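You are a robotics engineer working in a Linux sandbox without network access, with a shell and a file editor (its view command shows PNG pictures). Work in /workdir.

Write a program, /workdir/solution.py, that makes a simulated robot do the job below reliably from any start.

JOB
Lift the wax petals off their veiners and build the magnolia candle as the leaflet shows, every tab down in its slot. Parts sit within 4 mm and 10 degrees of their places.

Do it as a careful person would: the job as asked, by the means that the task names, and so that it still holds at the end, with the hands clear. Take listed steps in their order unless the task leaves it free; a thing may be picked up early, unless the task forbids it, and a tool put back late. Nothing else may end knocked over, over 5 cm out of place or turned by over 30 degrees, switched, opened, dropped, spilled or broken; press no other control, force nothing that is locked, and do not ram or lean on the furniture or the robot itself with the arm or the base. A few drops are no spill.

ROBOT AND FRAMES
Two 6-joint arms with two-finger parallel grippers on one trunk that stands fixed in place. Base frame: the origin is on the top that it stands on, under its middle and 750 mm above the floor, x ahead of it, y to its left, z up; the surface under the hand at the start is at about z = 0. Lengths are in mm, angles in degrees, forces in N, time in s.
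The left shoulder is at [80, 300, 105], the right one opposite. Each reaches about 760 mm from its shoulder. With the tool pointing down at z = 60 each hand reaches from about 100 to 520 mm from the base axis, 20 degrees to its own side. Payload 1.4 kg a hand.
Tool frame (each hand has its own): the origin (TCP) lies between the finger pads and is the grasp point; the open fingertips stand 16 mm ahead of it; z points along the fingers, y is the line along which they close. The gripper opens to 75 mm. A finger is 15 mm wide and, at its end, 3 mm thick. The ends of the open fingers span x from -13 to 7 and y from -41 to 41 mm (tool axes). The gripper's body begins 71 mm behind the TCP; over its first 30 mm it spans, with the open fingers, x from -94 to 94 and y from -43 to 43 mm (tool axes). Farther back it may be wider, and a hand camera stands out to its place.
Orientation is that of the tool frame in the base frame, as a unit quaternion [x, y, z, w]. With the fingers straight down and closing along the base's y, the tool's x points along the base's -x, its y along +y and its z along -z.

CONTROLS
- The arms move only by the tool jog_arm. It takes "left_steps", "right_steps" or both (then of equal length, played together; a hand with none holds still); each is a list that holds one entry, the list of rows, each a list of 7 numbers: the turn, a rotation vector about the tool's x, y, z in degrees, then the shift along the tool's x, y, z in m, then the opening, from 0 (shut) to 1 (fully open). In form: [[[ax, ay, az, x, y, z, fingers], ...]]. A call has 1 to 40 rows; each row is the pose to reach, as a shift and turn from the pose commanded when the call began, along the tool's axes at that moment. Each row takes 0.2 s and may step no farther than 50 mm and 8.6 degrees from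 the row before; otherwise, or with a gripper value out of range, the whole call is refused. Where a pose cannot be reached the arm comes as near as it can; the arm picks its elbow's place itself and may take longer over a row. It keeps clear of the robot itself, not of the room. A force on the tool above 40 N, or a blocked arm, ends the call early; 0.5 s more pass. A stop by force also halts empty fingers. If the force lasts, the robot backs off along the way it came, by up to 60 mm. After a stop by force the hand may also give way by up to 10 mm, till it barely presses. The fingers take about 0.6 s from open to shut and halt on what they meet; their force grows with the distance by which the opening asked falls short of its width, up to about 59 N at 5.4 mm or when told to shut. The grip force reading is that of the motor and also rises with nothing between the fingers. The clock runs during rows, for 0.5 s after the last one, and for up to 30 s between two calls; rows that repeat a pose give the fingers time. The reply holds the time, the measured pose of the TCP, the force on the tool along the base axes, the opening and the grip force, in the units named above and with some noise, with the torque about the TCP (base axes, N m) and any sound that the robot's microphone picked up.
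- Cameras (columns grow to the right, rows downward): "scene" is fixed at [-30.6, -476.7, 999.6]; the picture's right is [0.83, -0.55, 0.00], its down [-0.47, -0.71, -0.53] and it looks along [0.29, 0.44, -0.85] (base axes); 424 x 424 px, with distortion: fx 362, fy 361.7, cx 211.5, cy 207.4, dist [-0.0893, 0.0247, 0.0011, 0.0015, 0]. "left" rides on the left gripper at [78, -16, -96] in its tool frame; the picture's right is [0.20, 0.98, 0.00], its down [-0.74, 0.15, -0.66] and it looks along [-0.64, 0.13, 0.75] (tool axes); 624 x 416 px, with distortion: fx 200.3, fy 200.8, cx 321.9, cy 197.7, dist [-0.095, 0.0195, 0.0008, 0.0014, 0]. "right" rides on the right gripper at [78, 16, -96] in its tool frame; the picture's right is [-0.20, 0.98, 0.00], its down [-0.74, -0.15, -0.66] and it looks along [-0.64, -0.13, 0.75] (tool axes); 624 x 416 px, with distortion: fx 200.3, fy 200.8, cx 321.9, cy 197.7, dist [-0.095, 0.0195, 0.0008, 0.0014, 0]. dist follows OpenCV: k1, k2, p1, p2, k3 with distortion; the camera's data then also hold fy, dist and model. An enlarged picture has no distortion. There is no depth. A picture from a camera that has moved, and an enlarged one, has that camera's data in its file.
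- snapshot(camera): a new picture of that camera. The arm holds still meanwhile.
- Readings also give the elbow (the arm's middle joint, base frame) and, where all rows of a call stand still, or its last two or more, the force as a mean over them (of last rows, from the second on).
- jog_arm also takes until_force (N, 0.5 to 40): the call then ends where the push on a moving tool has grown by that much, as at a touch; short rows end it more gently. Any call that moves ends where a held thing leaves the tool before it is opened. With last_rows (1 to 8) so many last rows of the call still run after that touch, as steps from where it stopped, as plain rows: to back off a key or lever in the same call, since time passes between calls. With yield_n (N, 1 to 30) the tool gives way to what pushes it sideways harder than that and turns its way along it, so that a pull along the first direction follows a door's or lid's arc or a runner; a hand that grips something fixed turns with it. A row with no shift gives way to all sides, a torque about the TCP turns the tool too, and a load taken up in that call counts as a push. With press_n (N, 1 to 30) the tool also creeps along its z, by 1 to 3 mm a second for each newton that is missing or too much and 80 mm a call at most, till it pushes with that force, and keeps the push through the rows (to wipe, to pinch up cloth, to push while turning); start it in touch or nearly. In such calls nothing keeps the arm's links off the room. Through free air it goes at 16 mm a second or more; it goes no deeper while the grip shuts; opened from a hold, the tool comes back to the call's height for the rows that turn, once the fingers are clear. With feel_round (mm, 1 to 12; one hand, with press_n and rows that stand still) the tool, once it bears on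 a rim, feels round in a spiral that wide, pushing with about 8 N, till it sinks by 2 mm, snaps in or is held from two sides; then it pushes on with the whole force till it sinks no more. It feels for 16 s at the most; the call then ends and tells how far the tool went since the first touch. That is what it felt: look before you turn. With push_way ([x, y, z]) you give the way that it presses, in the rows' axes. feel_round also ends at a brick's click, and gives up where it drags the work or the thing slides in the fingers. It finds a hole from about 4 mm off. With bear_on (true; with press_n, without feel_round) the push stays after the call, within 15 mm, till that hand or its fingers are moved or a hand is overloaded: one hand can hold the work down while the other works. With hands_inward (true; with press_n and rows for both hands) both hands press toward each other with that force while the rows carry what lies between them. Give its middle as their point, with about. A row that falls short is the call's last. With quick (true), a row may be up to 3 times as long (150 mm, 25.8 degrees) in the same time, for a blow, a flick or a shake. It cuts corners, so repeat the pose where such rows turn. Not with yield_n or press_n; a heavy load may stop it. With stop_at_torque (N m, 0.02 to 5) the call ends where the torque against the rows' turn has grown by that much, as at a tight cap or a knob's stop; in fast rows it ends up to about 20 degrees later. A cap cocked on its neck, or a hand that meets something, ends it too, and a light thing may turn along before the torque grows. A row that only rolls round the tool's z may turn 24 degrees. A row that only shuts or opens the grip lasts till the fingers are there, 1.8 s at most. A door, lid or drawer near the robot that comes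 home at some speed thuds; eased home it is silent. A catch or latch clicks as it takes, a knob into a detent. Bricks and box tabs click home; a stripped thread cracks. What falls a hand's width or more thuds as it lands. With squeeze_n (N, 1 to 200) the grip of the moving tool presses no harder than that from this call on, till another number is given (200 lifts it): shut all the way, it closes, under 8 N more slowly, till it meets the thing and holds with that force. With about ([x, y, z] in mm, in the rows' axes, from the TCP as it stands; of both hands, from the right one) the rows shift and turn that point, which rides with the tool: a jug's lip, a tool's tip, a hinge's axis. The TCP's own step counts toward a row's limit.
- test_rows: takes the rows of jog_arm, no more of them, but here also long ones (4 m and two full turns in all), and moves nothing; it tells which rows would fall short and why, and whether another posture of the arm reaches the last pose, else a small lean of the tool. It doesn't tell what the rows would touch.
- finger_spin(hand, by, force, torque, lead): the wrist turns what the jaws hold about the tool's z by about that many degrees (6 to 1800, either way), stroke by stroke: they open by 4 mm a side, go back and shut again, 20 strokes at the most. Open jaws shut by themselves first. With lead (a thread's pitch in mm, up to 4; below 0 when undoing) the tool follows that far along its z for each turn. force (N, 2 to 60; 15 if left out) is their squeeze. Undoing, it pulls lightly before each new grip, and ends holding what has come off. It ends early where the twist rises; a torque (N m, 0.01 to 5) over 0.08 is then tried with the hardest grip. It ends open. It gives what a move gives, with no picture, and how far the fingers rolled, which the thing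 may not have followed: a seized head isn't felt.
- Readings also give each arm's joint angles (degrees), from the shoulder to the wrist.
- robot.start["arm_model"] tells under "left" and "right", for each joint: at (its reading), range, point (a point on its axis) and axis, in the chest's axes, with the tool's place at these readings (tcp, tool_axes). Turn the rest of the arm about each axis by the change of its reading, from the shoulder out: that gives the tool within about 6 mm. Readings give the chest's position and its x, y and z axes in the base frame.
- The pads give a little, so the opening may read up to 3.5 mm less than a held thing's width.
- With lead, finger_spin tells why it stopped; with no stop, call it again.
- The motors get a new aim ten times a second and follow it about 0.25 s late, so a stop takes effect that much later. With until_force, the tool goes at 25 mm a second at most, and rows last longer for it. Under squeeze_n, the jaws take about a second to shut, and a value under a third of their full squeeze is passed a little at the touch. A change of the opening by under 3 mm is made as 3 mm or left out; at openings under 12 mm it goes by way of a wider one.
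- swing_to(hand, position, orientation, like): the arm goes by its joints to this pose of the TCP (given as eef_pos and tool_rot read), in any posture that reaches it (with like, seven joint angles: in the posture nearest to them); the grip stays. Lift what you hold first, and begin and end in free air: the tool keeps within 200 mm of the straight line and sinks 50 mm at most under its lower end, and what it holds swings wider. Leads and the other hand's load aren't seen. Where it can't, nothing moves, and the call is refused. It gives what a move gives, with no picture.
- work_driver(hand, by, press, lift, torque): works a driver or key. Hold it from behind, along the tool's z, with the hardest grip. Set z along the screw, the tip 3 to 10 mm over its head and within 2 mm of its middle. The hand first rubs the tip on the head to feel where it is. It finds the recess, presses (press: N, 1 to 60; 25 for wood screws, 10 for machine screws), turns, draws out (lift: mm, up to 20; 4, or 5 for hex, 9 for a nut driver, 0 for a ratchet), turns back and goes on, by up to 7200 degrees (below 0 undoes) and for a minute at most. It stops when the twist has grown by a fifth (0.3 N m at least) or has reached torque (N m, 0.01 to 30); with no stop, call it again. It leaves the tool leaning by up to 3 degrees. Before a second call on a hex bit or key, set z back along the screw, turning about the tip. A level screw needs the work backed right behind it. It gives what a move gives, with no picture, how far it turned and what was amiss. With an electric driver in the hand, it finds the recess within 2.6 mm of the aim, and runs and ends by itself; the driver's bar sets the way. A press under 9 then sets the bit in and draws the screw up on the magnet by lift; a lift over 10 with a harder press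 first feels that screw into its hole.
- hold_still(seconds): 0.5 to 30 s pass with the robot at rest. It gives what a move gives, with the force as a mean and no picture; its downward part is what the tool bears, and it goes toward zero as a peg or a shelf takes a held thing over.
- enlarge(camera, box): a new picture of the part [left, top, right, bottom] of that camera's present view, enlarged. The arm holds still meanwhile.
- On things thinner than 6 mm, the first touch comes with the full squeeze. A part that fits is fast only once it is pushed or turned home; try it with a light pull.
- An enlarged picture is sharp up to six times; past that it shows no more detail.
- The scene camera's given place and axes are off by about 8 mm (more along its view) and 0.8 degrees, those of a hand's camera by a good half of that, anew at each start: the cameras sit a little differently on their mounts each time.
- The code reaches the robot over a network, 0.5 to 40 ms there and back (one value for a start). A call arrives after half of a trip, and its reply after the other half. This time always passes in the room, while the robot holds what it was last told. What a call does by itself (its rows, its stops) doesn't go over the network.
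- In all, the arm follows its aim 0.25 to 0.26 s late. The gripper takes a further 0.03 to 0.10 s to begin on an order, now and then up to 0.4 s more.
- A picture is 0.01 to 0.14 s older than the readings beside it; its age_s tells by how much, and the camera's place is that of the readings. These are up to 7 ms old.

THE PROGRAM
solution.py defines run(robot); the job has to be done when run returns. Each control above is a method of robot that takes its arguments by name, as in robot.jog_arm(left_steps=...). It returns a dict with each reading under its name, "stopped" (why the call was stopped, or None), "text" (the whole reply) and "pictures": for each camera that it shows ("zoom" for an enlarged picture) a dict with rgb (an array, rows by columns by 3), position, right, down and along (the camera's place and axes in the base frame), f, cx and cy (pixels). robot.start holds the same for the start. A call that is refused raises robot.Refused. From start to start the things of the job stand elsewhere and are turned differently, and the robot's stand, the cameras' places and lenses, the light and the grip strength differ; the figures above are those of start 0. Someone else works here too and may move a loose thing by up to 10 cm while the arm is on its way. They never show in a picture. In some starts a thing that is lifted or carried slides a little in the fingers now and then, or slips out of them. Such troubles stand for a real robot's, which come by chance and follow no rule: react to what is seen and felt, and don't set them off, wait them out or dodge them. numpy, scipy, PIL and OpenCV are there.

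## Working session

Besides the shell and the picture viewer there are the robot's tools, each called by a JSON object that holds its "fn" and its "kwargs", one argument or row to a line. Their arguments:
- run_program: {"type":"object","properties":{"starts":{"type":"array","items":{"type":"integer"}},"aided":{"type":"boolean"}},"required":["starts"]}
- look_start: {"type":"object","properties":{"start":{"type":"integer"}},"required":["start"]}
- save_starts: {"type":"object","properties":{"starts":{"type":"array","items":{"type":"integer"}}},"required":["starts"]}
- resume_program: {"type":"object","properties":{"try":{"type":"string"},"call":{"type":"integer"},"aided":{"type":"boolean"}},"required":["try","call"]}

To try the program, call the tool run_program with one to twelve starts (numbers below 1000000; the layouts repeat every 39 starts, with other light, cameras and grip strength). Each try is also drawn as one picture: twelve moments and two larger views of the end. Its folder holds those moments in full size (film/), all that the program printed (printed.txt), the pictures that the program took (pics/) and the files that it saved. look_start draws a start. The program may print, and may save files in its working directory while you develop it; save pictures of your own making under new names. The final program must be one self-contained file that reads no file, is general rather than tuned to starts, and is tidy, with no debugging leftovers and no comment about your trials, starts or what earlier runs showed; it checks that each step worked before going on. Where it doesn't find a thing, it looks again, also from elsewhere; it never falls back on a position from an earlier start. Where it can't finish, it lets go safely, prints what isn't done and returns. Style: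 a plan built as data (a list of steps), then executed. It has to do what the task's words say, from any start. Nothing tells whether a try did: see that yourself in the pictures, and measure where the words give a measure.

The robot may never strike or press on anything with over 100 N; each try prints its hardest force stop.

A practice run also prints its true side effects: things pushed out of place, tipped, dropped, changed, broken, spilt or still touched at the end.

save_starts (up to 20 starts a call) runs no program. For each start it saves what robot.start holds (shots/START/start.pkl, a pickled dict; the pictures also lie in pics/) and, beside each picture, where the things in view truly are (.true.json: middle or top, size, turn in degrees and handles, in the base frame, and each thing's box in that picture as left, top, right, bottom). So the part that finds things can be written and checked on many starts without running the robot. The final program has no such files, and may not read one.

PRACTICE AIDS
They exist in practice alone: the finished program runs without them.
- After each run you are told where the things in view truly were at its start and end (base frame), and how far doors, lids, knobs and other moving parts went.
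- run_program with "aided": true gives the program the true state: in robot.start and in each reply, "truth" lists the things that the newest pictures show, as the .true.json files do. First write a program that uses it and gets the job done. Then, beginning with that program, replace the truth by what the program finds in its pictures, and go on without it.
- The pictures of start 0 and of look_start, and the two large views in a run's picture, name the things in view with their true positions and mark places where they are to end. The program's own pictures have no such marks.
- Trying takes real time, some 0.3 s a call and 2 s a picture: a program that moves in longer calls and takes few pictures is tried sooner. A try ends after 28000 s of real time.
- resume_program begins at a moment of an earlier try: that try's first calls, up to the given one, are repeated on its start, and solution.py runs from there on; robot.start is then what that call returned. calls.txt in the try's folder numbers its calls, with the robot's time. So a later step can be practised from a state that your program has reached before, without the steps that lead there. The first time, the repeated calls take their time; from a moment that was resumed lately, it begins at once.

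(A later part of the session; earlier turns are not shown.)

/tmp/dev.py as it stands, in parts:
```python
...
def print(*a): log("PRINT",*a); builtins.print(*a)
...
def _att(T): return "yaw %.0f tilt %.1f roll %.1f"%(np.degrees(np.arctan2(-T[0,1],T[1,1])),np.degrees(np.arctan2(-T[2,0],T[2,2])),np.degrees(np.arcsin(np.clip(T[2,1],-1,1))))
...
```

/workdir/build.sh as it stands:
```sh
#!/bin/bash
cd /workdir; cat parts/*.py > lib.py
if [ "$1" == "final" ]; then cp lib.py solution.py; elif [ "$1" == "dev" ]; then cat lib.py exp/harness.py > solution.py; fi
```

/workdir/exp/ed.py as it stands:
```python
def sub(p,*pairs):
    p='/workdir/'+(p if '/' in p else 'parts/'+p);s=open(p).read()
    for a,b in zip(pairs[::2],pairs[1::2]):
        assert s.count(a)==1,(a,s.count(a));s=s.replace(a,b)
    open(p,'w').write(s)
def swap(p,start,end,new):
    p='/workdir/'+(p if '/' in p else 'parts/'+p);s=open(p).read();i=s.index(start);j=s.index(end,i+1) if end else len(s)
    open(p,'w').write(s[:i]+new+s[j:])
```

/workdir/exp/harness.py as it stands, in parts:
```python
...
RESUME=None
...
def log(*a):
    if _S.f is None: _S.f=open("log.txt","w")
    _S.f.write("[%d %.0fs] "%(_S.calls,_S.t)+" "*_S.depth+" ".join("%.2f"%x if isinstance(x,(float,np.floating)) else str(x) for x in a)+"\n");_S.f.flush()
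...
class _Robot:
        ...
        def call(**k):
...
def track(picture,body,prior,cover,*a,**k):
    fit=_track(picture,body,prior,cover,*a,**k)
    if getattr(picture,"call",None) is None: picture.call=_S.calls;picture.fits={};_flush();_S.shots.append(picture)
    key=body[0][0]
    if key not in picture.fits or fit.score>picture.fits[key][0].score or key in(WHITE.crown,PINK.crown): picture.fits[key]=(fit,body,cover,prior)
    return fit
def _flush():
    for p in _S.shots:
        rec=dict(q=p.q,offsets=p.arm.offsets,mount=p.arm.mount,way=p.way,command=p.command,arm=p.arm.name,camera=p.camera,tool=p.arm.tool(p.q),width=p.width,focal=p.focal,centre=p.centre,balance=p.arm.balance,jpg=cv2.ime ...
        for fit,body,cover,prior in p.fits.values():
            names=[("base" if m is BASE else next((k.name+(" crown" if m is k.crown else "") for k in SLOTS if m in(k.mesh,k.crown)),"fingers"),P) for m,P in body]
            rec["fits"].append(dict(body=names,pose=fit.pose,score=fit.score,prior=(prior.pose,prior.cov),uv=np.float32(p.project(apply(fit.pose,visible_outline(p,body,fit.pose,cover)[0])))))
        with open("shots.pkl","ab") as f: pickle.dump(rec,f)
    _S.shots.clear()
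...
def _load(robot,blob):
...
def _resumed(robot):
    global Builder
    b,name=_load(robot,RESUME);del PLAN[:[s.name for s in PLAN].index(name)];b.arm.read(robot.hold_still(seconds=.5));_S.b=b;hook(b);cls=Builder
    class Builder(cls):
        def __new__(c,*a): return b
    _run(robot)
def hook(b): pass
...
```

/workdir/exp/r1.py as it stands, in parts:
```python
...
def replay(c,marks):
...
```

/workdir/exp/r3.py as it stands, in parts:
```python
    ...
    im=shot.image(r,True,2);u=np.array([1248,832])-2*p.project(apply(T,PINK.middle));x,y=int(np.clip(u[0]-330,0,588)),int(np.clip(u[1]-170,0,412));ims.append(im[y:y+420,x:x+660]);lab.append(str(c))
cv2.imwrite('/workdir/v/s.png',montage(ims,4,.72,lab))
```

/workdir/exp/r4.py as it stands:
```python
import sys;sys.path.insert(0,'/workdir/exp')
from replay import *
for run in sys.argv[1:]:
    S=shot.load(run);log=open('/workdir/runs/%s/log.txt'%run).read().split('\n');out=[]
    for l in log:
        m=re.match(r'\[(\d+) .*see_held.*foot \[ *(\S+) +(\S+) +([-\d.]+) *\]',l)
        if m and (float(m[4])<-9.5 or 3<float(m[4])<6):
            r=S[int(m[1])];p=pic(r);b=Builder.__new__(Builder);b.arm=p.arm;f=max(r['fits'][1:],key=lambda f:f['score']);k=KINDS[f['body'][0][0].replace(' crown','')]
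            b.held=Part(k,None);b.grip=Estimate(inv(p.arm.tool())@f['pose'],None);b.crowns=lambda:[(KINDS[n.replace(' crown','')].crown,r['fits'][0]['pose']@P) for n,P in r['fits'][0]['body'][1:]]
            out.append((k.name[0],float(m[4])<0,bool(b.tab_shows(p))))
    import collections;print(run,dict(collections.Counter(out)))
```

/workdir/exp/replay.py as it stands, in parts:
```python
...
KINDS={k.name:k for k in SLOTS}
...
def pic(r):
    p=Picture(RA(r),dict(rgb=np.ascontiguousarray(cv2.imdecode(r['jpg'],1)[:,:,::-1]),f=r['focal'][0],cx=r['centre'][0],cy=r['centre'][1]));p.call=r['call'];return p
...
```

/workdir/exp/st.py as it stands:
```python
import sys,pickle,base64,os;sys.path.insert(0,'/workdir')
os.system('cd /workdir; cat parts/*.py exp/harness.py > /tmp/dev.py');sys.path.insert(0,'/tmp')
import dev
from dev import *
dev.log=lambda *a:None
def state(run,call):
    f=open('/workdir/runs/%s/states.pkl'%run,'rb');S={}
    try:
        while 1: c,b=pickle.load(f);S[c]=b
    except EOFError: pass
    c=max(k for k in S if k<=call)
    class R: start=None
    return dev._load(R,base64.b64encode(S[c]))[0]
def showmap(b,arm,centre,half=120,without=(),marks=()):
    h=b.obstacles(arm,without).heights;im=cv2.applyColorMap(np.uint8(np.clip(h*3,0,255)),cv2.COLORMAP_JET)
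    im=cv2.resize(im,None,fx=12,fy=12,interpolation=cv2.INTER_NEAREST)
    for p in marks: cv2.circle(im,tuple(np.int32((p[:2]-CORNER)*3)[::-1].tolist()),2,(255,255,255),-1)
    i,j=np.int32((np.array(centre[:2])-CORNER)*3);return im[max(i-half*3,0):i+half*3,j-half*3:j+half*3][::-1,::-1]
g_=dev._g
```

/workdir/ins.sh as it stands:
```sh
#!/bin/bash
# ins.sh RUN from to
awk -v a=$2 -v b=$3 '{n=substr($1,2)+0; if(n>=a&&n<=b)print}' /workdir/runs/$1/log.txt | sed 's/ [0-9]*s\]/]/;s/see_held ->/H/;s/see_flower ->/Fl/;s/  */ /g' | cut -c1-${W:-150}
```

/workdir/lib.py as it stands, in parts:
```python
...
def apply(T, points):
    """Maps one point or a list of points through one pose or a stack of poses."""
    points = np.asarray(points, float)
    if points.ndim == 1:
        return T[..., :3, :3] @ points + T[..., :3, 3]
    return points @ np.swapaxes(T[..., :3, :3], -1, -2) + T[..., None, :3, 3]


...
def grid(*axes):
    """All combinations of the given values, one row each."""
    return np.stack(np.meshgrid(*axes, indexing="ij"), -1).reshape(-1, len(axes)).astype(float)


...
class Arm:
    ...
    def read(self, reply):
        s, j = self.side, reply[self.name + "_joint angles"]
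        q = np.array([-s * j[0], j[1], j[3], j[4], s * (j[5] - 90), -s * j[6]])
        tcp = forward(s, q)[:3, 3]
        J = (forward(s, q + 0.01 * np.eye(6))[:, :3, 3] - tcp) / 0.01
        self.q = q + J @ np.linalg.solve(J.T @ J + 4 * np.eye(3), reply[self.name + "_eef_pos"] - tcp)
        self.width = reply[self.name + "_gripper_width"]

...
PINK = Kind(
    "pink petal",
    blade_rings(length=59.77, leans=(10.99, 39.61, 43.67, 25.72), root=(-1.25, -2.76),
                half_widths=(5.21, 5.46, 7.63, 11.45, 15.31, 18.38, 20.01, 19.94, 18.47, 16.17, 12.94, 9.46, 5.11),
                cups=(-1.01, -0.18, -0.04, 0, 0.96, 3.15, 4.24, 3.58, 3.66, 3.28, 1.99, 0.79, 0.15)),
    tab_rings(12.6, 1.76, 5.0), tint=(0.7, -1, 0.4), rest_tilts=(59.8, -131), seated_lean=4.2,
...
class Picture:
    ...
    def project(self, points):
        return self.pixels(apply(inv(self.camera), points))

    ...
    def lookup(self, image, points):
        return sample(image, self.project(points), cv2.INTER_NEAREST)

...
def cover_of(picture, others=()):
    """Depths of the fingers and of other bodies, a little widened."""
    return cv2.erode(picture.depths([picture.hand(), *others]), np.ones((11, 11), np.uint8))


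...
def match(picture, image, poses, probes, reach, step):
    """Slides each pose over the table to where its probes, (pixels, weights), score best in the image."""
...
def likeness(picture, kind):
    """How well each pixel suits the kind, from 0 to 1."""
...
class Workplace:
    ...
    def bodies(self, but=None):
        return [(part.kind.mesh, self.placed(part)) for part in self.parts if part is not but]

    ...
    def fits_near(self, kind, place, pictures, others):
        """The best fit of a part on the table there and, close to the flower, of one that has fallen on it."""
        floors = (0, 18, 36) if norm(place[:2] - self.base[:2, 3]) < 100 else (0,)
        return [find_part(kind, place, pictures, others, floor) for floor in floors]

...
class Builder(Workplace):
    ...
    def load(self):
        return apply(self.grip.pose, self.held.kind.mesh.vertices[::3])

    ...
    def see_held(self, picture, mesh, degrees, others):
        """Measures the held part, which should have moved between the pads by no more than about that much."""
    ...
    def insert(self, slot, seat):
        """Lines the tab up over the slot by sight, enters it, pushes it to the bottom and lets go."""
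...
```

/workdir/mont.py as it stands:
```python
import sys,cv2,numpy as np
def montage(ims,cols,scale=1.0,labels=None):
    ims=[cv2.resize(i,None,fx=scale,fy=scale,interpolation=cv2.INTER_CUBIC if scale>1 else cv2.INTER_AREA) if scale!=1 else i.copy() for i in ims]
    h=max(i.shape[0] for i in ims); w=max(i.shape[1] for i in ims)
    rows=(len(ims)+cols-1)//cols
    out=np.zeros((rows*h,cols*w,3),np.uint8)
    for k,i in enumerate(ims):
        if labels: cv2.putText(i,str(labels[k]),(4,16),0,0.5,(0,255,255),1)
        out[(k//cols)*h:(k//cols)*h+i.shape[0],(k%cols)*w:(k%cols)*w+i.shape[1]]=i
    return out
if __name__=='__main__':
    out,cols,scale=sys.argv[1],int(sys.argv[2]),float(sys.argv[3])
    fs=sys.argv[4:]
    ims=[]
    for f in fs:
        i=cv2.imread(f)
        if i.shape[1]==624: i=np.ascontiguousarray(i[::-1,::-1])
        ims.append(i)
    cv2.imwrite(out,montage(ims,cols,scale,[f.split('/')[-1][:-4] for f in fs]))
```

```bash
cd /workdir && sed -i 's/if getattr(picture,"call",None) is None:/if getattr(picture,"fits",None) is None:/; s/^def _flush():/def _flush():\n    if _S.f is None: return _S.shots.clear()/' exp/harness.py && cat >> exp/r4.py <<'E'
E
python3 - <<'E'
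import sys;sys.path.insert(0,'/workdir/exp')
from replay import *
from mont import montage
ims=[];lab=[]
for run in ('015_start5',):
    S=shot.load(run);log=open('/workdir/runs/%s/log.txt'%run).read().split('\n');out=[]
    for l in log:
        m=re.match(r'\[(\d+) .*see_held.*foot \[ *(\S+) +(\S+) +([-\d.]+) *\]',l)
        if m and (3<float(m[4])<6):
            r=S[int(m[1])];p=pic(r);f=max(r['fits'][1:],key=lambda f:f['score']);k=KINDS[f['body'][0][0].replace(' crown','')];T=f['pose']
            cr=[(KINDS[n.replace(' crown','')].crown,r['fits'][0]['pose']@P) for n,P in r['fits'][0]['body'][1:]]
            end=apply(T,k.foot+grid([0],[-3,0,3],[1,2.5]));c=p.lookup(cover_of(p,cr+[(k.crown,T)]),end)
            u=np.int32(p.project(end).mean(0));im=cv2.copyMakeBorder(p.rgb[:,:,::-1],80,80,80,80,0)[u[1]:u[1]+160,u[0]:u[0]+160]
            ims.append(np.ascontiguousarray(im[::-1,::-1]));lab.append('%s %d %.1f'%(m[1],(c>1000).sum(),p.lookup(likeness(p,k),end).mean()))
cv2.imwrite('/workdir/v/s.png',montage(ims,8,1,lab))
E
```

```text
(no output)
```

View /workdir/v/s.png

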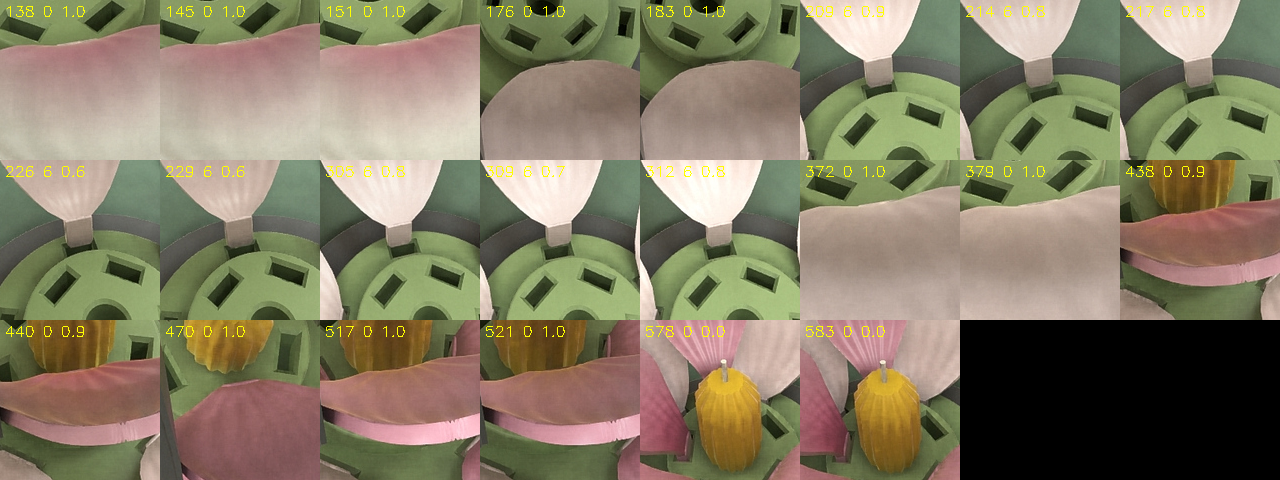

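```bash
cd /workdir && python3 - <<'E'
import sys;sys.path.insert(0,'/workdir/exp')
from st import *
import replay,shot
b=state('018_start1',514);S=shot.load('018_start1')
for c,place in ((510,[287,-5,4.7]),(517,[287.25,-11.67,4.73]),(533,[260.81,-3.65,4.73]),(593,[297.65,-26.96,4.73]),(596,[277.96,-11.26,4.73])):
    p=replay.pic(S[c]);t=time.time()
    for f in b.fits_near(PINK,np.array(place),[p],b.bodies()): print(c,'%.2f'%f.score,apply(f.pose,PINK.middle),dev._att(f.pose))
    print(time.time()-t)
E
```

```text
510 0.19 [304.18  10.5   12.39] yaw 151 tilt -153.0 roll 2.8
510 0.19 [311.98  12.68  25.29] yaw 102 tilt -130.6 roll 1.5
510 0.17 [314.17   8.73  44.12] yaw 169 tilt 59.3 roll 0.5
1.095402479171753
517 0.42 [285.97   1.02  34.64] yaw -166 tilt 2.1 roll 8.2
517 0.78 [291.59  12.49  52.49] yaw -144 tilt 27.5 roll -0.3
517 0.81 [291.57  12.19  51.8 ] yaw -143 tilt 28.1 roll 0.6
1.0370190143585205
533 0.36 [254.31 -12.6   11.57] yaw 148 tilt 67.4 roll 3.5
533 0.76 [291.9   12.83  52.87] yaw -142 tilt 28.2 roll 3.3
533 0.70 [291.9   12.86  52.98] yaw -142 tilt 29.2 roll 3.0
1.173734188079834
593 0.46 [302.52  -6.45   4.97] yaw -82 tilt 59.2 roll 0.1
593 0.45 [299.97   1.22  23.61] yaw -102 tilt 58.4 roll 1.2
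593 0.38 [294.87   8.01  39.56] yaw -103 tilt 57.7 roll -2.7
1.101337194442749
596 0.48 [286.7    2.4   33.86] yaw -139 tilt 6.5 roll 4.0
596 0.74 [294.08  10.28  50.81] yaw -143 tilt 29.0 roll 0.5
596 0.79 [294.05  10.2   50.7 ] yaw -143 tilt 29.1 roll 1.3
1.118886947631836
```

```bash
cd /workdir && cat > resume.sh <<'E'
#!/bin/bash
# resume.sh RUN:call[:calls to run] ... [hook.py]: dev build that goes on from the states saved at these calls
cd /workdir; ./build.sh dev
python3 - "$@" <<'P'
import sys,pickle,base64
R=[];hook=''
for a in sys.argv[1:]:
    if a.endswith('.py'): hook=open(a).read();continue
    run,call,*n=a.split(':');f=open('/workdir/runs/%s/states.pkl'%run,'rb');S={}
    try:
        while 1: c,b=pickle.load(f);S[c]=b
    except EOFError: pass
    c=max(k for k in S if k<=int(call));print(run,list(S),'resume at call',c);R.append((base64.b64encode(S[c]).decode(),c+int(n[0]) if n else 1200))
open('/workdir/solution.py','a').write('\nRESUME=%r\n'%R+hook)
P
E
python3 - <<'E'
import sys;sys.path.insert(0,'/workdir/exp')
from ed import *
sub('exp/harness.py',"""    global Builder
    b,name=_load(robot,RESUME);""","""    global Builder,LIMIT
    def off(e):
        b=_load(robot,e[0])[0];q=[a.q for a in b.arms]
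        for a in b.arms: a.read(robot.start)
        return sum(abs(a.q-p).sum() for a,p in zip(b.arms,q))
    blob,LIMIT=min(RESUME,key=off)
    b,name=_load(robot,blob);""")
E
./resume.sh 018_start1:514:260 018_start4:255:900; grep -n "^5[01][0-9]" runs/018_start1/calls.txt | tail -8 | cut -c1-150
```

```text
018_start1 [119, 155, 181, 213, 271, 285, 323, 359, 401, 419, 455, 514, 666] resume at call 514
018_start4 [111, 142, 171, 184, 214, 228, 255, 256, 259, 262, 265, 268, 271, 274, 277, 280, 283, 286] resume at call 255
512:512 763.3 s enlarge
513:513 766.4 s jog_arm
514:514 766.4 s enlarge
515:515 769.1 s jog_arm
516:516 769.1 s snapshot
517:517 769.3 s enlarge
518:518 772.8 s jog_arm
519:519 772.8 s snapshot
```

{"fn": "resume_program", "kwargs": {
  "try": "018_start1",
  "call": 514,
  "aided": true
}}

```text
start 1: the program ran to its end; ended at 1197 s after 260 calls; force stops 0; side effects: none; picture: runs/019_start1/film.png
truly, at the start (base frame, mm): large white petal middle [168.0, 114.0, 2.0], turned 175.0 degrees; large white petal middle [139.0, 198.0, 2.0], turned 155.0 degrees; large white petal middle [168.0, 401.0, 2.0], turned 38.0 degrees; large white petal middle [480.0, 334.0, 2.0], turned 89.0 degrees; large white petal middle [452.0, 145.0, 2.0], turned 121.0 degrees; small pink petal middle [223.0, -61.0, 2.0], turned -167.0 degrees; small pink petal middle [231.0, 15.0, 2.0], turned -96.0 degrees; small pink petal middle [131.0, -182.0, 2.0], turned -81.0 degrees; small pink petal middle [409.0, -66.0, 2.0], turned 20.0 degrees; small pink petal middle [463.0, -398.0, 2.0], turned -65.0 degrees; yellow candle heart middle [253.0, -378.0, 26.0], turned -134.0 degrees; large casting veiner middle [399.0, 330.0, 19.0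], turned 0.0 degrees; large casting veiner middle [399.0, 245.0, 19.0], turned 0.0 degrees; peg block middle [395.0, -325.0, 8.0], turned -90.0 degrees; small casting veiner middle [392.0, -240.0, 22.0], turned 0.0 degrees; large casting veiner middle [274.0, 300.0, 19.0], turned 0.0 degrees
truly, at the end (base frame, mm): large white petal middle [385.0, 81.0, 39.0], turned 36.0 degrees; large white petal middle [273.0, 43.0, 39.0], turned 180.0 degrees; large white petal middle [315.0, -13.0, 39.0], turned -108.0 degrees; large white petal middle [385.0, 9.0, 39.0], turned -36.0 degrees; large white petal middle [316.0, 103.0, 39.0], turned 108.0 degrees; small pink petal middle [306.0, 24.0, 52.0], turned -144.0 degrees; small pink petal middle [346.0, 11.0, 52.0], turned -72.0 degrees; small pink petal middle [371.0, 45.0, 52.0], turned 0.0 degrees; small pink petal middle [176.0, -111.0, 2.0], turned 120.0 degrees; small pink petal middle [306.0, 66.0, 52.0], turned 144.0 degrees; yellow candle heart middle [335.0, 45.0, 50.0], turned 45.0 degrees; small casting veiner middle [267.0, -125.0, 22.0], turned 0.0 degrees; small casting veiner middle [267.0, -210.0, 22.0], turned 0.0 degrees; flower base middle [335.0, 45.0, 18.0], turned -90.0 degrees; small casting veiner middle [267.0, -295.0, 22.0], turned 0.0 degrees; small casting veiner middle [392.0, -155.0, 22.0], turned 0.0 degrees
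seat pink petal 3 of 5: the pink petal isn't where it was
e
    self.follow([np.clip(q, JOINT_LOW + 1.2, JOINT_HIGH - 1.2)], pace, rest=1)
    ~~~~~~~~~~~^^^^^^^^^^^^^^^^^^^^^^^^^^^^^^^^^^^^^^^^^^^^^^^^^^^^^^^^^^^^^^^
  File "solution.py", line 250, in follow
    self.send(commands + commands[-1:] * rest)
    ~~~~~~~~~^^^^^^^^^^^^^^^^^^^^^^^^^^^^^^^^^
  File "solution.py", line 226, in send
    reply = self.robot.jog_arm(**{self.name + "_steps": [steps.tolist()]}, **options)
  File "solution.py", line 1924, in call
    if _S.calls>LIMIT: raise RuntimeError('call limit')
                       ^^^^^^^^^^^^^^^^^^^^^^^^^^^^^^^^
RuntimeError: call limit
```

{"fn": "resume_program", "kwargs": {
  "try": "018_start4",
  "call": 255,
  "aided": true
}}

```text
start 4: the program ran to its end; ended at 1098 s after 438 calls; force stops 0; side effects: none; picture: runs/020_start4/film.png
truly, at the start (base frame, mm): large white petal middle [413.0, 190.0, 2.0], turned 49.0 degrees; large white petal middle [400.0, 470.0, 2.0], turned -29.0 degrees; large white petal middle [188.0, 489.0, 7.0], turned -104.0 degrees; large white petal middle [418.0, 293.0, 2.0], turned -134.0 degrees; large white petal middle [327.0, 366.0, 27.0], turned -4.0 degrees; small pink petal middle [443.0, -229.0, 2.0], turned -119.0 degrees; small pink petal middle [401.0, -17.0, 2.0], turned 86.0 degrees; small pink petal middle [392.0, -350.0, 2.0], turned 175.0 degrees; small pink petal middle [433.0, -134.0, 2.0], turned 40.0 degrees; small pink petal middle [100.0, 32.0, 2.0], turned 84.0 degrees; yellow candle heart middle [103.0, -157.0, 26.0], turned -82.0 degrees; large casting veiner middle [349.0, 295.0, 19.0], turned 0.0 degrees; peg block middle [345.0, -275.0, 8.0], turned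 -90.0 degrees; large casting veiner middle [317.0, 366.0, 19.0], turned -4.0 degrees; small casting veiner middle [342.0, -190.0, 22.0], turned 0.0 degrees; large casting veiner middle [224.0, 265.0, 19.0], turned 0.0 degrees
truly, at the end (base frame, mm): large white petal middle [335.0, 131.0, 39.0], turned 36.0 degrees; large white petal middle [266.0, 37.0, 39.0], turned -108.0 degrees; large white petal middle [266.0, 153.0, 39.0], turned 108.0 degrees; large white petal middle [223.0, 95.0, 39.0], turned -180.0 degrees; large white petal middle [335.0, 59.0, 39.0], turned -36.0 degrees; small pink petal middle [256.0, 116.0, 52.0], turned 144.0 degrees; small pink petal middle [256.0, 74.0, 52.0], turned -144.0 degrees; small pink petal middle [321.0, 95.0, 52.0], turned 0.0 degrees; small pink petal middle [297.0, 61.0, 52.0], turned -72.0 degrees; small pink petal middle [296.0, 129.0, 52.0], turned 72.0 degrees; yellow candle heart middle [285.0, 95.0, 50.0], turned -44.0 degrees; large casting veiner middle [136.0, 455.0, 19.0], turned 17.0 degrees; small casting veiner middle [217.0, -245.0, 22.0], turned 0.0 degrees; large casting veiner middle [224.0, 350.0, 19.0], turned 0.0 degrees; peg block middle [345.0, -275.0, 8.0], turned -90.0 degrees; small casting veiner middle [217.0, -160.0, 22.0], turned 0.0 degrees
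seat white petal 5 of 5: the fingers missed the white petal
seat white petal 5 of 5: the left arm stopped short: stopped in row 6 (left hand): the held thing left the tool; the commanded pose is now the measured one
seat pink petal 3 of 5: the right arm stopped short: None
seat pink petal 3 of 5: there is no free way for the left arm
seat pink petal 4 of 5: the pink petal isn't where it was
seat pink petal 4 of 5: the right arm stopped short: None
seat pink petal 4 of 5: the right arm stopped short: None
seat pink petal 5 of 5: the pink petal isn't where it was
The magnolia candle is built.
```

```bash
cd /workdir && W=170 ./ins.sh 020_start4 255 330 | grep -vE "scan|Fl |settle" | head -50; echo ....; W=170 ./ins.sh 020_start4 330 700 | grep -E "choose|PRINT|TEXT|STOP|set_down|insert|check_s|identify|inspect" | head -70
```

```text
[256] fetch white petal cpu 1 pics 0
[256] choose -> white petal None [198.8 523.6 15.29] left B phi 39 side 40 at [ -0.85 5.72 -12.02] TAB left 1.1
[258] measure -> 0.89 [196.97 521.9 13.91] yaw -85 tilt 34.6 roll -34.4 low -0.25
[260] measure -> 0.90 [197.35 521.61 13.76] yaw -85 tilt 34.8 roll -34.5 low -0.56
[265] close_on [ 69. 12. 117. 54. -7. -32.] B phi 39 side 40 at [ -0.3 5.08 -11.12] F [0.7 1.3 0.9]
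[266] PRINT seat white petal 5 of 5: the fingers missed the white petal
[266] back_off 13.50
[268] fetch white petal cpu 4 pics 2
[273] inspect -> left white petal True 0.90 [198.53 520.99 14.63] yaw -89 tilt 34.5 roll -33.8 low 0.83 true [187.0, 490.0, 7.0] yaw -108.0 tilt 46
[273] choose -> white petal None [198.53 520.99 14.63] left B phi 39 side 40 at [ -0.85 5.72 -12.02] TAB left 1.1
[275] measure -> 0.88 [198.43 522.17 13.92] yaw -89 tilt 34.9 roll -33.9 low -0.20
[277] measure -> 0.87 [197.75 522.28 13.92] yaw -89 tilt 34.9 roll -34.0 low -0.26
[278] close_on [ 69. 13. 116. 54. -7. -28.] B phi 39 side 40 at [ -1.54 5.63 -11.78] F [0. 0.4 2.8]
[280] STOPPED jog_arm stopped in row 6 (left hand): the held thing left the tool; the commanded pose is now the measured one
[281] PRINT seat white petal 5 of 5: the left arm stopped short: stopped in row 6 (left hand): the held thing left the tool; the commanded pose is now the measured one
[281] back_off 0.00
[284] fetch white petal cpu 7 pics 6
[288] identify -> [199.05 477.62 6.47] white petal 0.72 [204.97 518.67 15.06] yaw -114 tilt 29.0 roll -43.0
[292] inspect -> left white petal True 0.88 [209.35 517.21 14.57] yaw -115 tilt 28.0 roll -43.0 low 0.89 true [184.0, 488.0, 10.0] yaw -133.0 tilt 49
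[292] choose -> white petal None [209.35 517.21 14.57] left B phi 39 side 20 at [ 0.13 3.05 -13.22] TAB left 1.1
[295] measure -> 0.89 [204.78 515.72 14.44] yaw -115 tilt 27.5 roll -43.1 low 0.96
[297] measure -> 0.90 [204.79 516.16 14.25] yaw -115 tilt 27.5 roll -43.0 low 0.82
[302] close_on [ 50. 28. 99. 72. 17. -28.] B phi 40 side 21 at [-1.46 2.63 -8.2 ] F [-1.3 -1.6 2.4]
[305] H 0.55 w 9.00 B phi 38 side 18 at [ -1.13 -1.3 -11.25] F [ 0.1 -0.2 -2.6]
[305] set_down [466.21 378.08 11.64] yaw -120 tilt 39.4 roll 0.0
[310] fetch white petal cpu 12 pics 13
[312] inspect -> left white petal True 0.95 [466.76 378.43 9.89] yaw -116 tilt 39.3 roll 0.0 low -1.75 true [447.0, 354.0, 2.0] yaw -114.0 tilt 39
[312] choose -> white petal None [466.76 378.43 9.89] left B phi 24 side 0 at [34.32 -0. 20.82] left 1.1
[314] measure -> 0.95 [467.24 375.89 9.25] yaw -116 tilt 39.4 roll -0.4 low -2.43
[316] measure -> 0.91 [467.61 375.73 9.19] yaw -116 tilt 39.5 roll -0.4 low -2.53
[317] close_on [ 6. 27. 94. 53. 13. -61.] B phi 24 side 0 at [34.48 0.26 21.35] F [-0.3 0.9 1.8]
[320] H 0.93 w 54.00 B phi 24 side -0 at [34.28 0.06 20.93] F [-1.6 0.1 -2.2]
[320] set_down [434.42 438. 11.64] yaw 180 tilt 39.4 roll 0.0
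[326] fetch white petal cpu 15 pics 17
[328] inspect -> left white petal True 0.95 [433.26 438.89 10.35] yaw 180 tilt 38.9 roll -0.6 low -1.37 true [396.0, 439.0, 2.0] yaw -179.0 tilt 39
[328] choose -> white petal None [433.26 438.89 10.35] left B phi 0 side 0 at [31.43 -0. 20.42] left 1.1
[330] measure -> 0.94 [435.03 437.25 10.18] yaw 180 tilt 39.1 roll -1.0 low -1.54
....
[337] insert 1 white petal left B phi -0 side 0 at [30.79 0.15 19.86]
[356] check_seated -> white 1 0.89 [0.78 0.97 0.37] ok true [266.0, 153.0, 39.0] yaw 108.0 tilt 4
[358] check_seated -> white 4 0.82 [0.16 0.86 0.79] ok | white 3 0.90 [0.42 0.99 0.73] ok | white 0 0.81 [0.03 1.11 1.09] ok | white 2 0.89 [0.58 0.97 0.59] ok | white 1 
[362] inspect -> left heart True 0.58 [ 100.07 -158.16 16.02] yaw -0 tilt 0.4 roll -0.2 low 3.08 true [103.0, -157.0, 26.0] yaw -82.0 tilt 0
[362] choose -> heart None [ 100.07 -158.16 16.02] left A phi 15 side 0 at [2.55 0. 9.4 ] left 1.0
[372] insert 0 heart left A phi 3 side -15 at [ 0.53 -3.06 9.43]
[396] check_seated -> heart 0 0.73 [0.11 0.95 1.38] ok true [285.0, 95.0, 50.0] yaw -44.0 tilt 0
[398] inspect -> left pink petal True 0.91 [97.26 9.55 11.48] yaw 82 tilt 60.1 roll 0.3 low 3.48 true [100.0, 32.0, 2.0] yaw 84.0 tilt 59
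[400] inspect -> left pink petal True 0.92 [402.46 -43.87 9.48] yaw 85 tilt 60.2 roll -0.0 low 1.40 true [401.0, -17.0, 2.0] yaw 86.0 tilt 59
[404] inspect -> right pink petal True 0.86 [ 410.39 -154.6 7.89] yaw 39 tilt 60.1 roll 0.6 low -0.11 true [433.0, -134.0, 2.0] yaw 40.0 tilt 59
[406] inspect -> right pink petal True 0.85 [ 448.59 -219.04 8.21] yaw -119 tilt 59.7 roll -0.1 low 0.32 true [443.0, -229.0, 2.0] yaw -119.0 tilt 59
[409] inspect -> right pink petal True 0.82 [ 406.14 -360.79 13.88] yaw 174 tilt 62.8 roll 1.6 low 3.36 true [392.0, -350.0, 2.0] yaw 175.0 tilt 59
[409] choose -> pink petal None [ 448.59 -219.04 8.21] right B phi 34 side 0 at [24. -0. 31.64] left 7.3
[421] insert 2 pink petal right B phi 34 side 0 at [22.5 -0.13 33.48]
[463] check_seated -> pink 2 0.66 [0. 0.22 0.61] ok true [256.0, 116.0, 52.0] yaw 144.0 tilt 4
[463] choose -> pink petal None [ 406.14 -360.79 13.88] right B phi 28 side 0 at [23.62 -0. 31.47] left 5.7
[475] insert 0 pink petal right B phi 29 side -1 at [23.6 -0.4 35.17]
[503] check_seated -> pink 0 0.53 [0.07 0.83 1.46] ok true [321.0, 95.0, 52.0] yaw 0.0 tilt 4
[503] choose -> pink petal None [97.26 9.55 11.48] right A phi 58 side 0 at [25.84 0. 33.54] left 4.5
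[504] TEXT right hand out of reach, approached as far as the arm can: row 20 (row 20: the arm would meet the other arm; short by 23.0 mm and 4.0 degrees)
[505] PRINT seat pink petal 3 of 5: the right arm stopped short: None
[510] inspect -> right pink petal True 0.78 [99.47 11.6 13.17] yaw 83 tilt 59.5 roll 0.7 low 5.22 true [100.0, 32.0, 2.0] yaw 84.0 tilt 59
[510] choose -> pink petal None [99.47 11.6 13.17] left B phi 28 side 0 at [23.62 -0. 31.47] left 4.5
[512] PRINT seat pink petal 3 of 5: there is no free way for the left arm
[518] inspect -> left pink petal True 0.89 [97.42 9.43 12.16] yaw 83 tilt 60.6 roll 0.6 low 3.76 true [100.0, 32.0, 2.0] yaw 84.0 tilt 59
[518] choose -> pink petal None [402.46 -43.87 9.48] left B phi 52 side 0 at [25.03 -0. 32.38] left 4.5
[527] set_down [435.14 395.24 7.86] yaw 120 tilt 59.8 roll 0.0
[534] inspect -> left pink petal True 0.86 [436.88 397.71 9.01] yaw 120 tilt 59.5 roll 0.1 low 1.09 true [415.0, 420.0, 2.0] yaw 122.0 tilt 59
[534] choose -> pink petal None [436.88 397.71 9.01] left A phi 28 side 0 at [24.5 0. 31.94] left 4.6
[547] insert 3 pink petal left A phi 28 side 0 at [22.71 0. 33.07]
[562] check_seated -> pink 3 0.83 [-0.21 0.44 0.77] ok true [256.0, 74.0, 52.0] yaw -144.0 tilt 4
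[562] choose -> pink petal None [ 410.39 -154.6 7.89] right A phi 88 side 0 at [ 1.1 0. -7.48] TAB left 2.8
[568] PRINT seat pink petal 4 of 5: the pink petal isn't where it was
[573] inspect -> right pink petal True 0.79 [ 414.75 -156.5 9.89] yaw 39 tilt 60.2 roll -0.0 low 1.77 true [433.0, -134.0, 2.0] yaw 40.0 tilt 59
[573] choose -> pink petal None [97.42 9.43 12.16] right A phi 58 side 0 at [25.84 0. 33.54] left 2.8
[581] set_down [ 130. -136.28 7.86] yaw 90 tilt 59.8 roll 0.0
[582] TEXT right hand out of reach, approached as far as the arm can: row 6 (row 6: the arm would meet the other arm; short by 12.0 mm and 2.0 degrees)
[583] PRINT seat pink petal 4 of 5: the right arm stopped short: None
[585] TEXT right hand out of reach, approached as far as the arm can: row 3 (row 3: the arm would meet the other arm; short by 4.0 mm and 0.0 degrees)
[586] PRINT seat pink petal 4 of 5: the right arm stopped short: None
[588] set_down [187.14 -28.76 7.86] yaw 120 tilt 59.8 roll 0.0
[594] inspect -> right pink petal True 0.83 [186.08 -29.92 15.02] yaw 120 tilt 62.2 roll 1.8 low 5.04 true [174.0, -10.0, 2.0] yaw 121.0 tilt 59
[594] choose -> pink petal None [186.08 -29.92 15.02] right A phi 40 side 0 at [25.14 0. 32.5 ] left 2.8
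[603] insert 1 pink petal right A phi 40 side 0 at [24.86 0.14 33.9 ]
[621] check_seated -> pink 1 0.68 [-0.15 0.71 0.81] ok true [296.0, 129.0, 52.0] yaw 72.0 tilt 4
[621] choose -> pink petal None [ 414.75 -156.5 9.89] right A phi 88 side 0 at [ 1.1 0. -7.48] TAB left 1.3
[625] PRINT seat pink petal 5 of 5: the pink petal isn't where it was
[630] inspect -> right pink petal True 0.79 [ 414.75 -156.48 9.82] yaw 40 tilt 60.3 roll -0.7 low 1.67 true [433.0, -134.0, 2.0] yaw 40.0 tilt 59
[630] choose -> pink petal None [ 414.75 -156.48 9.82] left B phi 60 side -20 at [ 2.36 -2.41 -9.13] TAB left 1.3
[644] set_down [175.14 212.76 7.86] yaw -120 tilt 59.8 roll 0.0
[654] inspect -> left pink petal True 0.93 [174.67 214.21 8.42] yaw -122 tilt 58.3 roll 0.0 low 0.30 true [158.0, 195.0, 2.0] yaw -120.0 tilt 59
[654] choose -> pink petal None [174.67 214.21 8.42] left A phi 28 side 0 at [24.5 0. 31.94] left 1.3
[667] insert 4 pink petal left A phi 28 side 0 at [22.59 -0.03 31.91]
[690] check_seated -> pink 4 0.87 [-0.53 1.08 3.62] ok true [297.0, 61.0, 52.0] yaw -72.0 tilt 4
[692] check_seated -> white 4 0.96 [0. 0.15 0.15] ok | white 3 0.93 [0.07 0.32 0.4 ] ok | white 0 0.44 [-0.08 0.23 0.24] ok | white 2 0.90 [0.39 0.86 0.78] ok | white 1 0
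[693] PRINT The magnolia candle is built.
```

```bash
cd /workdir && W=170 ./ins.sh 019_start1 514 800 | grep -vE "scan|Fl |settle|^.*File|inspect" | head -90
```

```text
[515] fetch pink petal cpu 1 pics 0
[518] identify -> [285.63 -13.44 4.73] pink petal 0.81 [310.85 26.46 40.86] yaw -144 tilt 27.8 roll 0.2
[520] choose -> pink petal None [310.99 24.02 41.81] left A phi 40 side 0 at [25.14 0. 32.5 ] left 8.7
[523] measure -> 0.85 [310.12 23.9 40.71] yaw -143 tilt 28.8 roll 1.7 low 28.71
[525] measure -> 0.81 [310.1 23.75 40.53] yaw -143 tilt 28.9 roll 1.5 low 28.55
[530] close_on [-55. 21. 91. 67. -11. 86.] A phi 40 side 0 at [24.81 0.69 33.15] F [ 2.3 -2.9 4.3]
[533] H 0.81 w 37.90 A phi 44 side -1 at [24.92 -0.28 35.2 ] F [ 0. 0.7 -0.9]
[533] set_down [232.28 -42. 7.86] yaw 180 tilt 59.8 roll 0.0
[540] fetch pink petal cpu 9 pics 6
[543] choose -> pink petal None [231.8 -42.21 11.55] left B phi 22 side 0 at [23.22 -0. 31.34] left 8.7
[545] measure -> 0.88 [230.69 -43.54 10.65] yaw 179 tilt 59.2 roll 0.9 low 2.62
[547] measure -> 0.92 [230.69 -43.85 10.55] yaw 179 tilt 59.4 roll 0.9 low 2.56
[552] close_on [-80. 18. 109. 45. 36. -78.] B phi 22 side 0 at [21.24 0.03 31.83] F [ 0.9 1.7 -0.1]
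[555] H 0.87 w 38.20 B phi 22 side -1 at [22.64 0.11 33.32] F [ 0.1 -0.4 -1.9]
[555] set_down [536.28 318. 7.86] yaw 180 tilt 59.8 roll 0.0
[560] fetch pink petal cpu 14 pics 10
[562] choose -> pink petal None [532.35 322. 7.62] left B phi 22 side 0 at [23.22 -0. 31.34] left 8.7
[564] measure -> 0.84 [533.86 320.22 4.84] yaw -180 tilt 59.7 roll -0.3 low -3.07
[566] measure -> 0.77 [534.08 320.07 4.45] yaw -180 tilt 59.8 roll -0.2 low -3.43
[571] close_on [ 3. 16. 118. 9. -1. 0.] B phi 22 side -0 at [21.68 -0.54 32.82] F [0.9 0.7 5.2]
[574] H 0.91 w 38.20 B phi 22 side 0 at [22.46 0.34 33.65] F [-0.1 -1.2 -3.1]
[574] insert 3 pink petal left B phi 22 side 0 at [22.46 0.34 33.65]
[576] H 0.76 w 38.20 B phi 18 side 0 at [21.8 0.31 32.99] foot [ 4.25 3.28 59.97] yaw -1 tilt -1.2 roll 7.2 F [ 2.8 -1.3 1.6]
[578] H 0.75 w 38.20 B phi 18 side 0 at [21.89 0.27 33.14] foot [-0.81 0.84 14.86] yaw 1 tilt 0.2 roll 0.4 F [0.5 1.2 1.5]
[580] H 0.75 w 38.20 B phi 18 side 0 at [21.88 0.31 33.27] foot [-0.39 0.11 2.29] yaw -0 tilt 0.2 roll 0.6 F [ 0.3 -0.1 1.6]
[582] H 0.87 w 38.20 B phi 18 side 0 at [21.86 0.27 33.23] foot [-0.11 -0.82 -5.42] yaw 0 tilt 0.0 roll -0.6 F [-1.3 0.8 0.8]
[582] enter -> True 0
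[584] H 0.83 w 38.20 B phi 21 side 0 at [21.88 0.32 33.43] foot [ -0.4 -0.14 -11.35] yaw 0 tilt 2.2 roll -0.3 F [ 2.7 -2.3 1.5]
[587] check_seated -> pink 3 0.68 [0.32 0.47 0.95] ok true [306.0, 24.0, 52.0] yaw -144.0 tilt 4
[587] fetch pink petal cpu 19 pics 20
[587] choose -> pink petal None [ 130.7 -161.75 10.96] left A phi 88 side 0 at [ 1.1 0. -7.48] TAB left 6.4
[590] PRINT seat pink petal 3 of 5: the pink petal isn't where it was
[590] back_off 19.20
[591] fetch pink petal cpu 22 pics 21
[596] identify -> [ 126.17 -103.72 4.73] pink petal 0.79 [120.75 -70.59 14.71] yaw -81 tilt 58.0 roll -3.9
[598] choose -> pink petal None [121.53 -69.74 14.9 ] left A phi 64 side 0 at [26. 0. 33.94] left 6.4
[600] measure -> 0.91 [119.07 -69.42 13.64] yaw -82 tilt 59.3 roll -1.2 low 5.60
[602] measure -> 0.79 [118.79 -69.73 13.37] yaw -81 tilt 59.2 roll -1.1 low 5.33
[606] close_on [-80. 40. 73. 63. -2. -1.] A phi 64 side -1 at [26.18 -0.02 33.61] F [ 0.2 -1.5 1.8]
[609] H 0.91 w 38.20 A phi 64 side -1 at [26.64 -0.03 33.91] F [ 0.1 0.2 -2.2]
[609] set_down [232.28 -42. 7.86] yaw 180 tilt 59.8 roll 0.0
[616] fetch pink petal cpu 28 pics 28
[619] choose -> pink petal None [231.87 -40.09 11.34] left A phi 40 side 0 at [25.14 0. 32.5 ] left 6.4
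[622] measure -> 0.81 [229.44 -42.03 10.95] yaw 180 tilt 59.2 roll 0.6 low 2.94
[624] measure -> 0.79 [229.6 -42.32 11.18] yaw 180 tilt 59.3 roll 0.7 low 3.19
[625] close_on [-86. 21. 110. 48. 20. 93.] A phi 40 side -0 at [25.11 -0.91 33.45] F [-0.8 -0.6 4.6]
[628] H 0.83 w 38.20 A phi 40 side 1 at [24.52 0.07 33.39] F [ 0.6 0.3 -2.4]
[628] insert 0 pink petal left A phi 40 side 1 at [24.52 0.07 33.39]
[631] H 0.68 w 38.20 A phi 40 side 1 at [23.98 0.25 33.85] foot [-1.37 -0.86 56.57] yaw -1 tilt 0.2 roll 0.3 F [ 1.1 -2.7 2.2]
[633] H 0.67 w 38.20 A phi 40 side 1 at [23.9 0.22 33.81] foot [-0.87 -0.52 16.53] yaw -0 tilt -0.1 roll 0.1 F [ 0. -0.7 1.4]
[635] H 0.63 w 38.20 A phi 40 side 1 at [23.43 -0.01 33.85] foot [-0.81 -0.48 3.9 ] yaw -1 tilt 0.3 roll -0.5 F [-0.4 -0.9 2.2]
[639] H 0.67 w 38.20 A phi 40 side 2 at [23.2 0.02 33.84] foot [ 0.96 -0.92 4.6 ] yaw -0 tilt -0.2 roll -1.3 F [-1.6 1.2 0.2]
[641] H 0.82 w 38.20 A phi 40 side 2 at [23.06 -0.08 33.99] foot [ 0.32 0.28 -2.94] yaw -1 tilt 0.5 roll -0.4 F [-0.9 1.8 -0.6]
[641] enter -> True 0
[643] H 0.79 w 38.20 A phi 40 side 2 at [23.03 -0.06 34.13] foot [ 1.01 0.15 -11.84] yaw -0 tilt 0.6 roll -0.2 F [1.2 0.2 2.2]
[646] check_seated -> pink 0 0.72 [-0. 1. 1.36] ok true [371.0, 45.0, 52.0] yaw 0.0 tilt 4
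[646] fetch pink petal cpu 33 pics 39
[646] choose -> pink petal None [ 455. -383.19 9.76] right A phi 64 side 0 at [26. 0. 33.94] left 5.2
[650] measure -> 0.82 [ 454.49 -378.98 6.17] yaw -64 tilt 60.4 roll -0.3 low -2.06
[652] measure -> 0.81 [ 455.03 -378.2 5.77] yaw -64 tilt 60.2 roll -0.3 low -2.26
[653] close_on [-18. 43. 70. 65. -4. 46.] A phi 64 side -0 at [25.94 0.81 33.93] F [ 2. -1.5 0.8]
[656] H 0.85 w 37.90 A phi 64 side -3 at [26.58 -0.49 33.57] F [-1.5 0. -1.6]
[656] set_down [228.76 -55.14 7.86] yaw 150 tilt 59.8 roll 0.0
[662] fetch pink petal cpu 37 pics 42
[665] choose -> pink petal None [228.29 -54.72 9.65] right A phi 28 side 0 at [24.5 0. 31.94] left 5.2
[668] measure -> 0.89 [228.15 -55.2 10.28] yaw 151 tilt 59.0 roll 1.2 low 2.20
[670] measure -> 0.92 [227.88 -55.06 10.11] yaw 150 tilt 59.2 roll 1.1 low 2.07
[675] close_on [ 87. 26. 109. 61. -28. -60.] A phi 28 side 0 at [22.15 1.23 30.87] F [-0.3 -1.5 -0.1]
[678] H 0.90 w 37.90 A phi 28 side -2 at [22.79 -0.17 32.6 ] F [-0.1 -0.2 -1.9]
[678] insert 1 pink petal right A phi 28 side -2 at [22.79 -0.17 32.6 ]
[681] H 0.76 w 37.90 A phi 28 side -2 at [22.78 -0.21 32.72] foot [ 2.15 2.02 55.84] yaw -0 tilt 0.4 roll 0.2 F [3.9 4.1 2.4]
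[683] H 0.66 w 37.90 A phi 29 side -3 at [22.29 -0.12 32.85] foot [-0.42 3.57 16.36] yaw 1 tilt 0.2 roll 0.6 F [3.8 4.5 0.6]
[685] H 0.70 w 37.90 A phi 26 side -3 at [21.04 0.02 31.5 ] foot [2.9 1.63 5.37] yaw 0 tilt -2.1 roll 0.4 F [3.9 3.6 1.6]
[688] H 0.74 w 37.90 A phi 27 side -3 at [21.01 0.02 31.48] foot [ 0.83 -1.27 5.95] yaw -1 tilt -1.2 roll -0.3 F [-1.2 -0.5 -0.6]
[690] H 0.75 w 37.90 A phi 28 side -4 at [21.3 -0.06 31.18] foot [-1.23 -1.08 6.63] yaw -1 tilt 0.5 roll 0.7 F [-0.9 -1.5 -0.2]
[696] H 0.75 w 37.90 A phi 28 side -4 at [21.22 0.05 31.25] foot [1.34 0.45 4.21] yaw -1 tilt -0.4 roll 0.9 F [2.4 2.8 1.9]
[699] H 0.79 w 37.90 A phi 28 side -4 at [21.21 0. 31.19] foot [0.82 0.22 4.16] yaw -1 tilt -0.2 roll 1.1 F [-0.8 0.1 0.1]
[701] H 0.64 w 37.90 A phi 28 side -4 at [21.34 0.03 31.11] foot [-0.75 0.7 -4.24] yaw -1 tilt 1.0 roll 1.6 F [-2.8 -2.1 -0.6]
[701] enter -> True 0
[703] H 0.70 w 37.90 A phi 29 side -4 at [21.43 0.01 31.12] foot [ -0.84 0. -11.42] yaw -0 tilt 0.3 roll 0.4 F [2.5 4.2 1.7]
[706] check_seated -> pink 1 0.66 [-0.01 0.67 1.08] ok true [347.0, 79.0, 52.0] yaw 72.0 tilt 4
[706] fetch pink petal cpu 43 pics 56
[706] choose -> pink petal 1 [ 5.73 17.64 36.87] left B phi -32 side 0 at [19.64 -0. 32.11] left 3.7
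[724] close_on [-25. 16. 98. 62. -37. 79.] B phi -32 side -0 at [19.14 -0.57 32.74] F [ 1.2 -0.8 -0.6]
[727] H 0.55 w 37.90 B phi -32 side -1 at [19.22 0.07 32.54] F [ 0. 0.5 -2.1]
[727] insert 2 pink petal left B phi -32 side -1 at [19.22 0.07 32.54]
[729] H 0.43 w 37.90 B phi -31 side -1 at [19.48 0.25 32.66] foot [-2.3 -2.2 56.32] yaw 0 tilt 1.3 roll -0.4 F [ 2.3 -1.5 1.9]
[731] H 0.38 w 37.90 B phi -32 side -1 at [19.05 0.1 32.63] foot [ 3.24 1.36 15.01] yaw -0 tilt -1.0 roll 0.5 F [0. 0.8 1.3]
[733] H 0.48 w 37.90 B phi -32 side -1 at [19.11 0.22 32.43] foot [ 1.56 -0.56 2.57] yaw -0 tilt -0.3 roll -0.1 F [ 0.7 -0.1 0.9]
[740] H 0.39 w 37.90 B phi -32 side -1 at [19. 0.28 32.44] foot [-0.05 1.58 2.71] yaw 1 tilt -0.1 roll 1.1 F [ 0.5 0.1 -0.7]
```

```bash
cd /workdir && W=170 ./ins.sh 019_start1 741 800 | grep -vE "scan|Fl |settle|^.*File|inspect" | head -14; python3 shot.py 019_start1 720 727 729 733 747 760 -c 3
```

```text
[742] H 0.46 w 37.90 B phi -32 side -1 at [19.01 0.33 32.43] foot [0.11 0.31 2.79] yaw -0 tilt -0.2 roll 0.3 F [-1.5 1.3 -0.7]
[744] H 0.35 w 37.90 B phi -31 side -2 at [19.23 0.48 32.33] foot [-0.51 -0.15 -2.62] yaw -0 tilt 0.4 roll 0.2 F [-1. 0.2 0.7]
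[746] H 0.43 w 37.90 B phi -30 side -2 at [19.18 0.56 32.33] foot [-0.7 -0.58 -5.94] yaw -0 tilt 0.4 roll 0.3 F [0.3 1.5 1.6]
[746] enter -> True 0
[748] H 0.56 w 37.90 B phi -30 side -2 at [19.19 0.59 32.34] foot [ -0.3 -0.44 -11.66] yaw 1 tilt 0.0 roll 0.5 F [-0.4 0.8 1.8]
[751] check_seated -> pink 2 0.51 [0.29 0.61 0.85] ok true [306.0, 66.0, 52.0] yaw 144.0 tilt 4
[751] fetch pink petal cpu 49 pics 69
[751] choose -> pink petal None [393.87 -76.18 8.85] right A phi 88 side 0 at [ 1.1 0. -7.48] TAB left 1.5
[755] measure -> 0.87 [392.77 -74.99 5.99] yaw 20 tilt 60.0 roll 0.2 low -1.91
[757] measure -> 0.82 [393.05 -75.54 6.16] yaw 21 tilt 60.1 roll 0.3 low -1.82
[762] close_on [ 37. 15. 114. 24. -8. 14.] A phi 88 side -0 at [ 0.42 0.27 -5.82] F [1.5 0.6 0.9]
[765] H 0.50 w 8.90 A phi 89 side 0 at [ 2.04 0.01 -8.33] F [-0.8 -0.8 -2.4]
[765] set_down [ 191.14 -132.76 7.86] yaw 120 tilt 59.8 roll 0.0
[770] fetch pink petal cpu 52 pics 72
```

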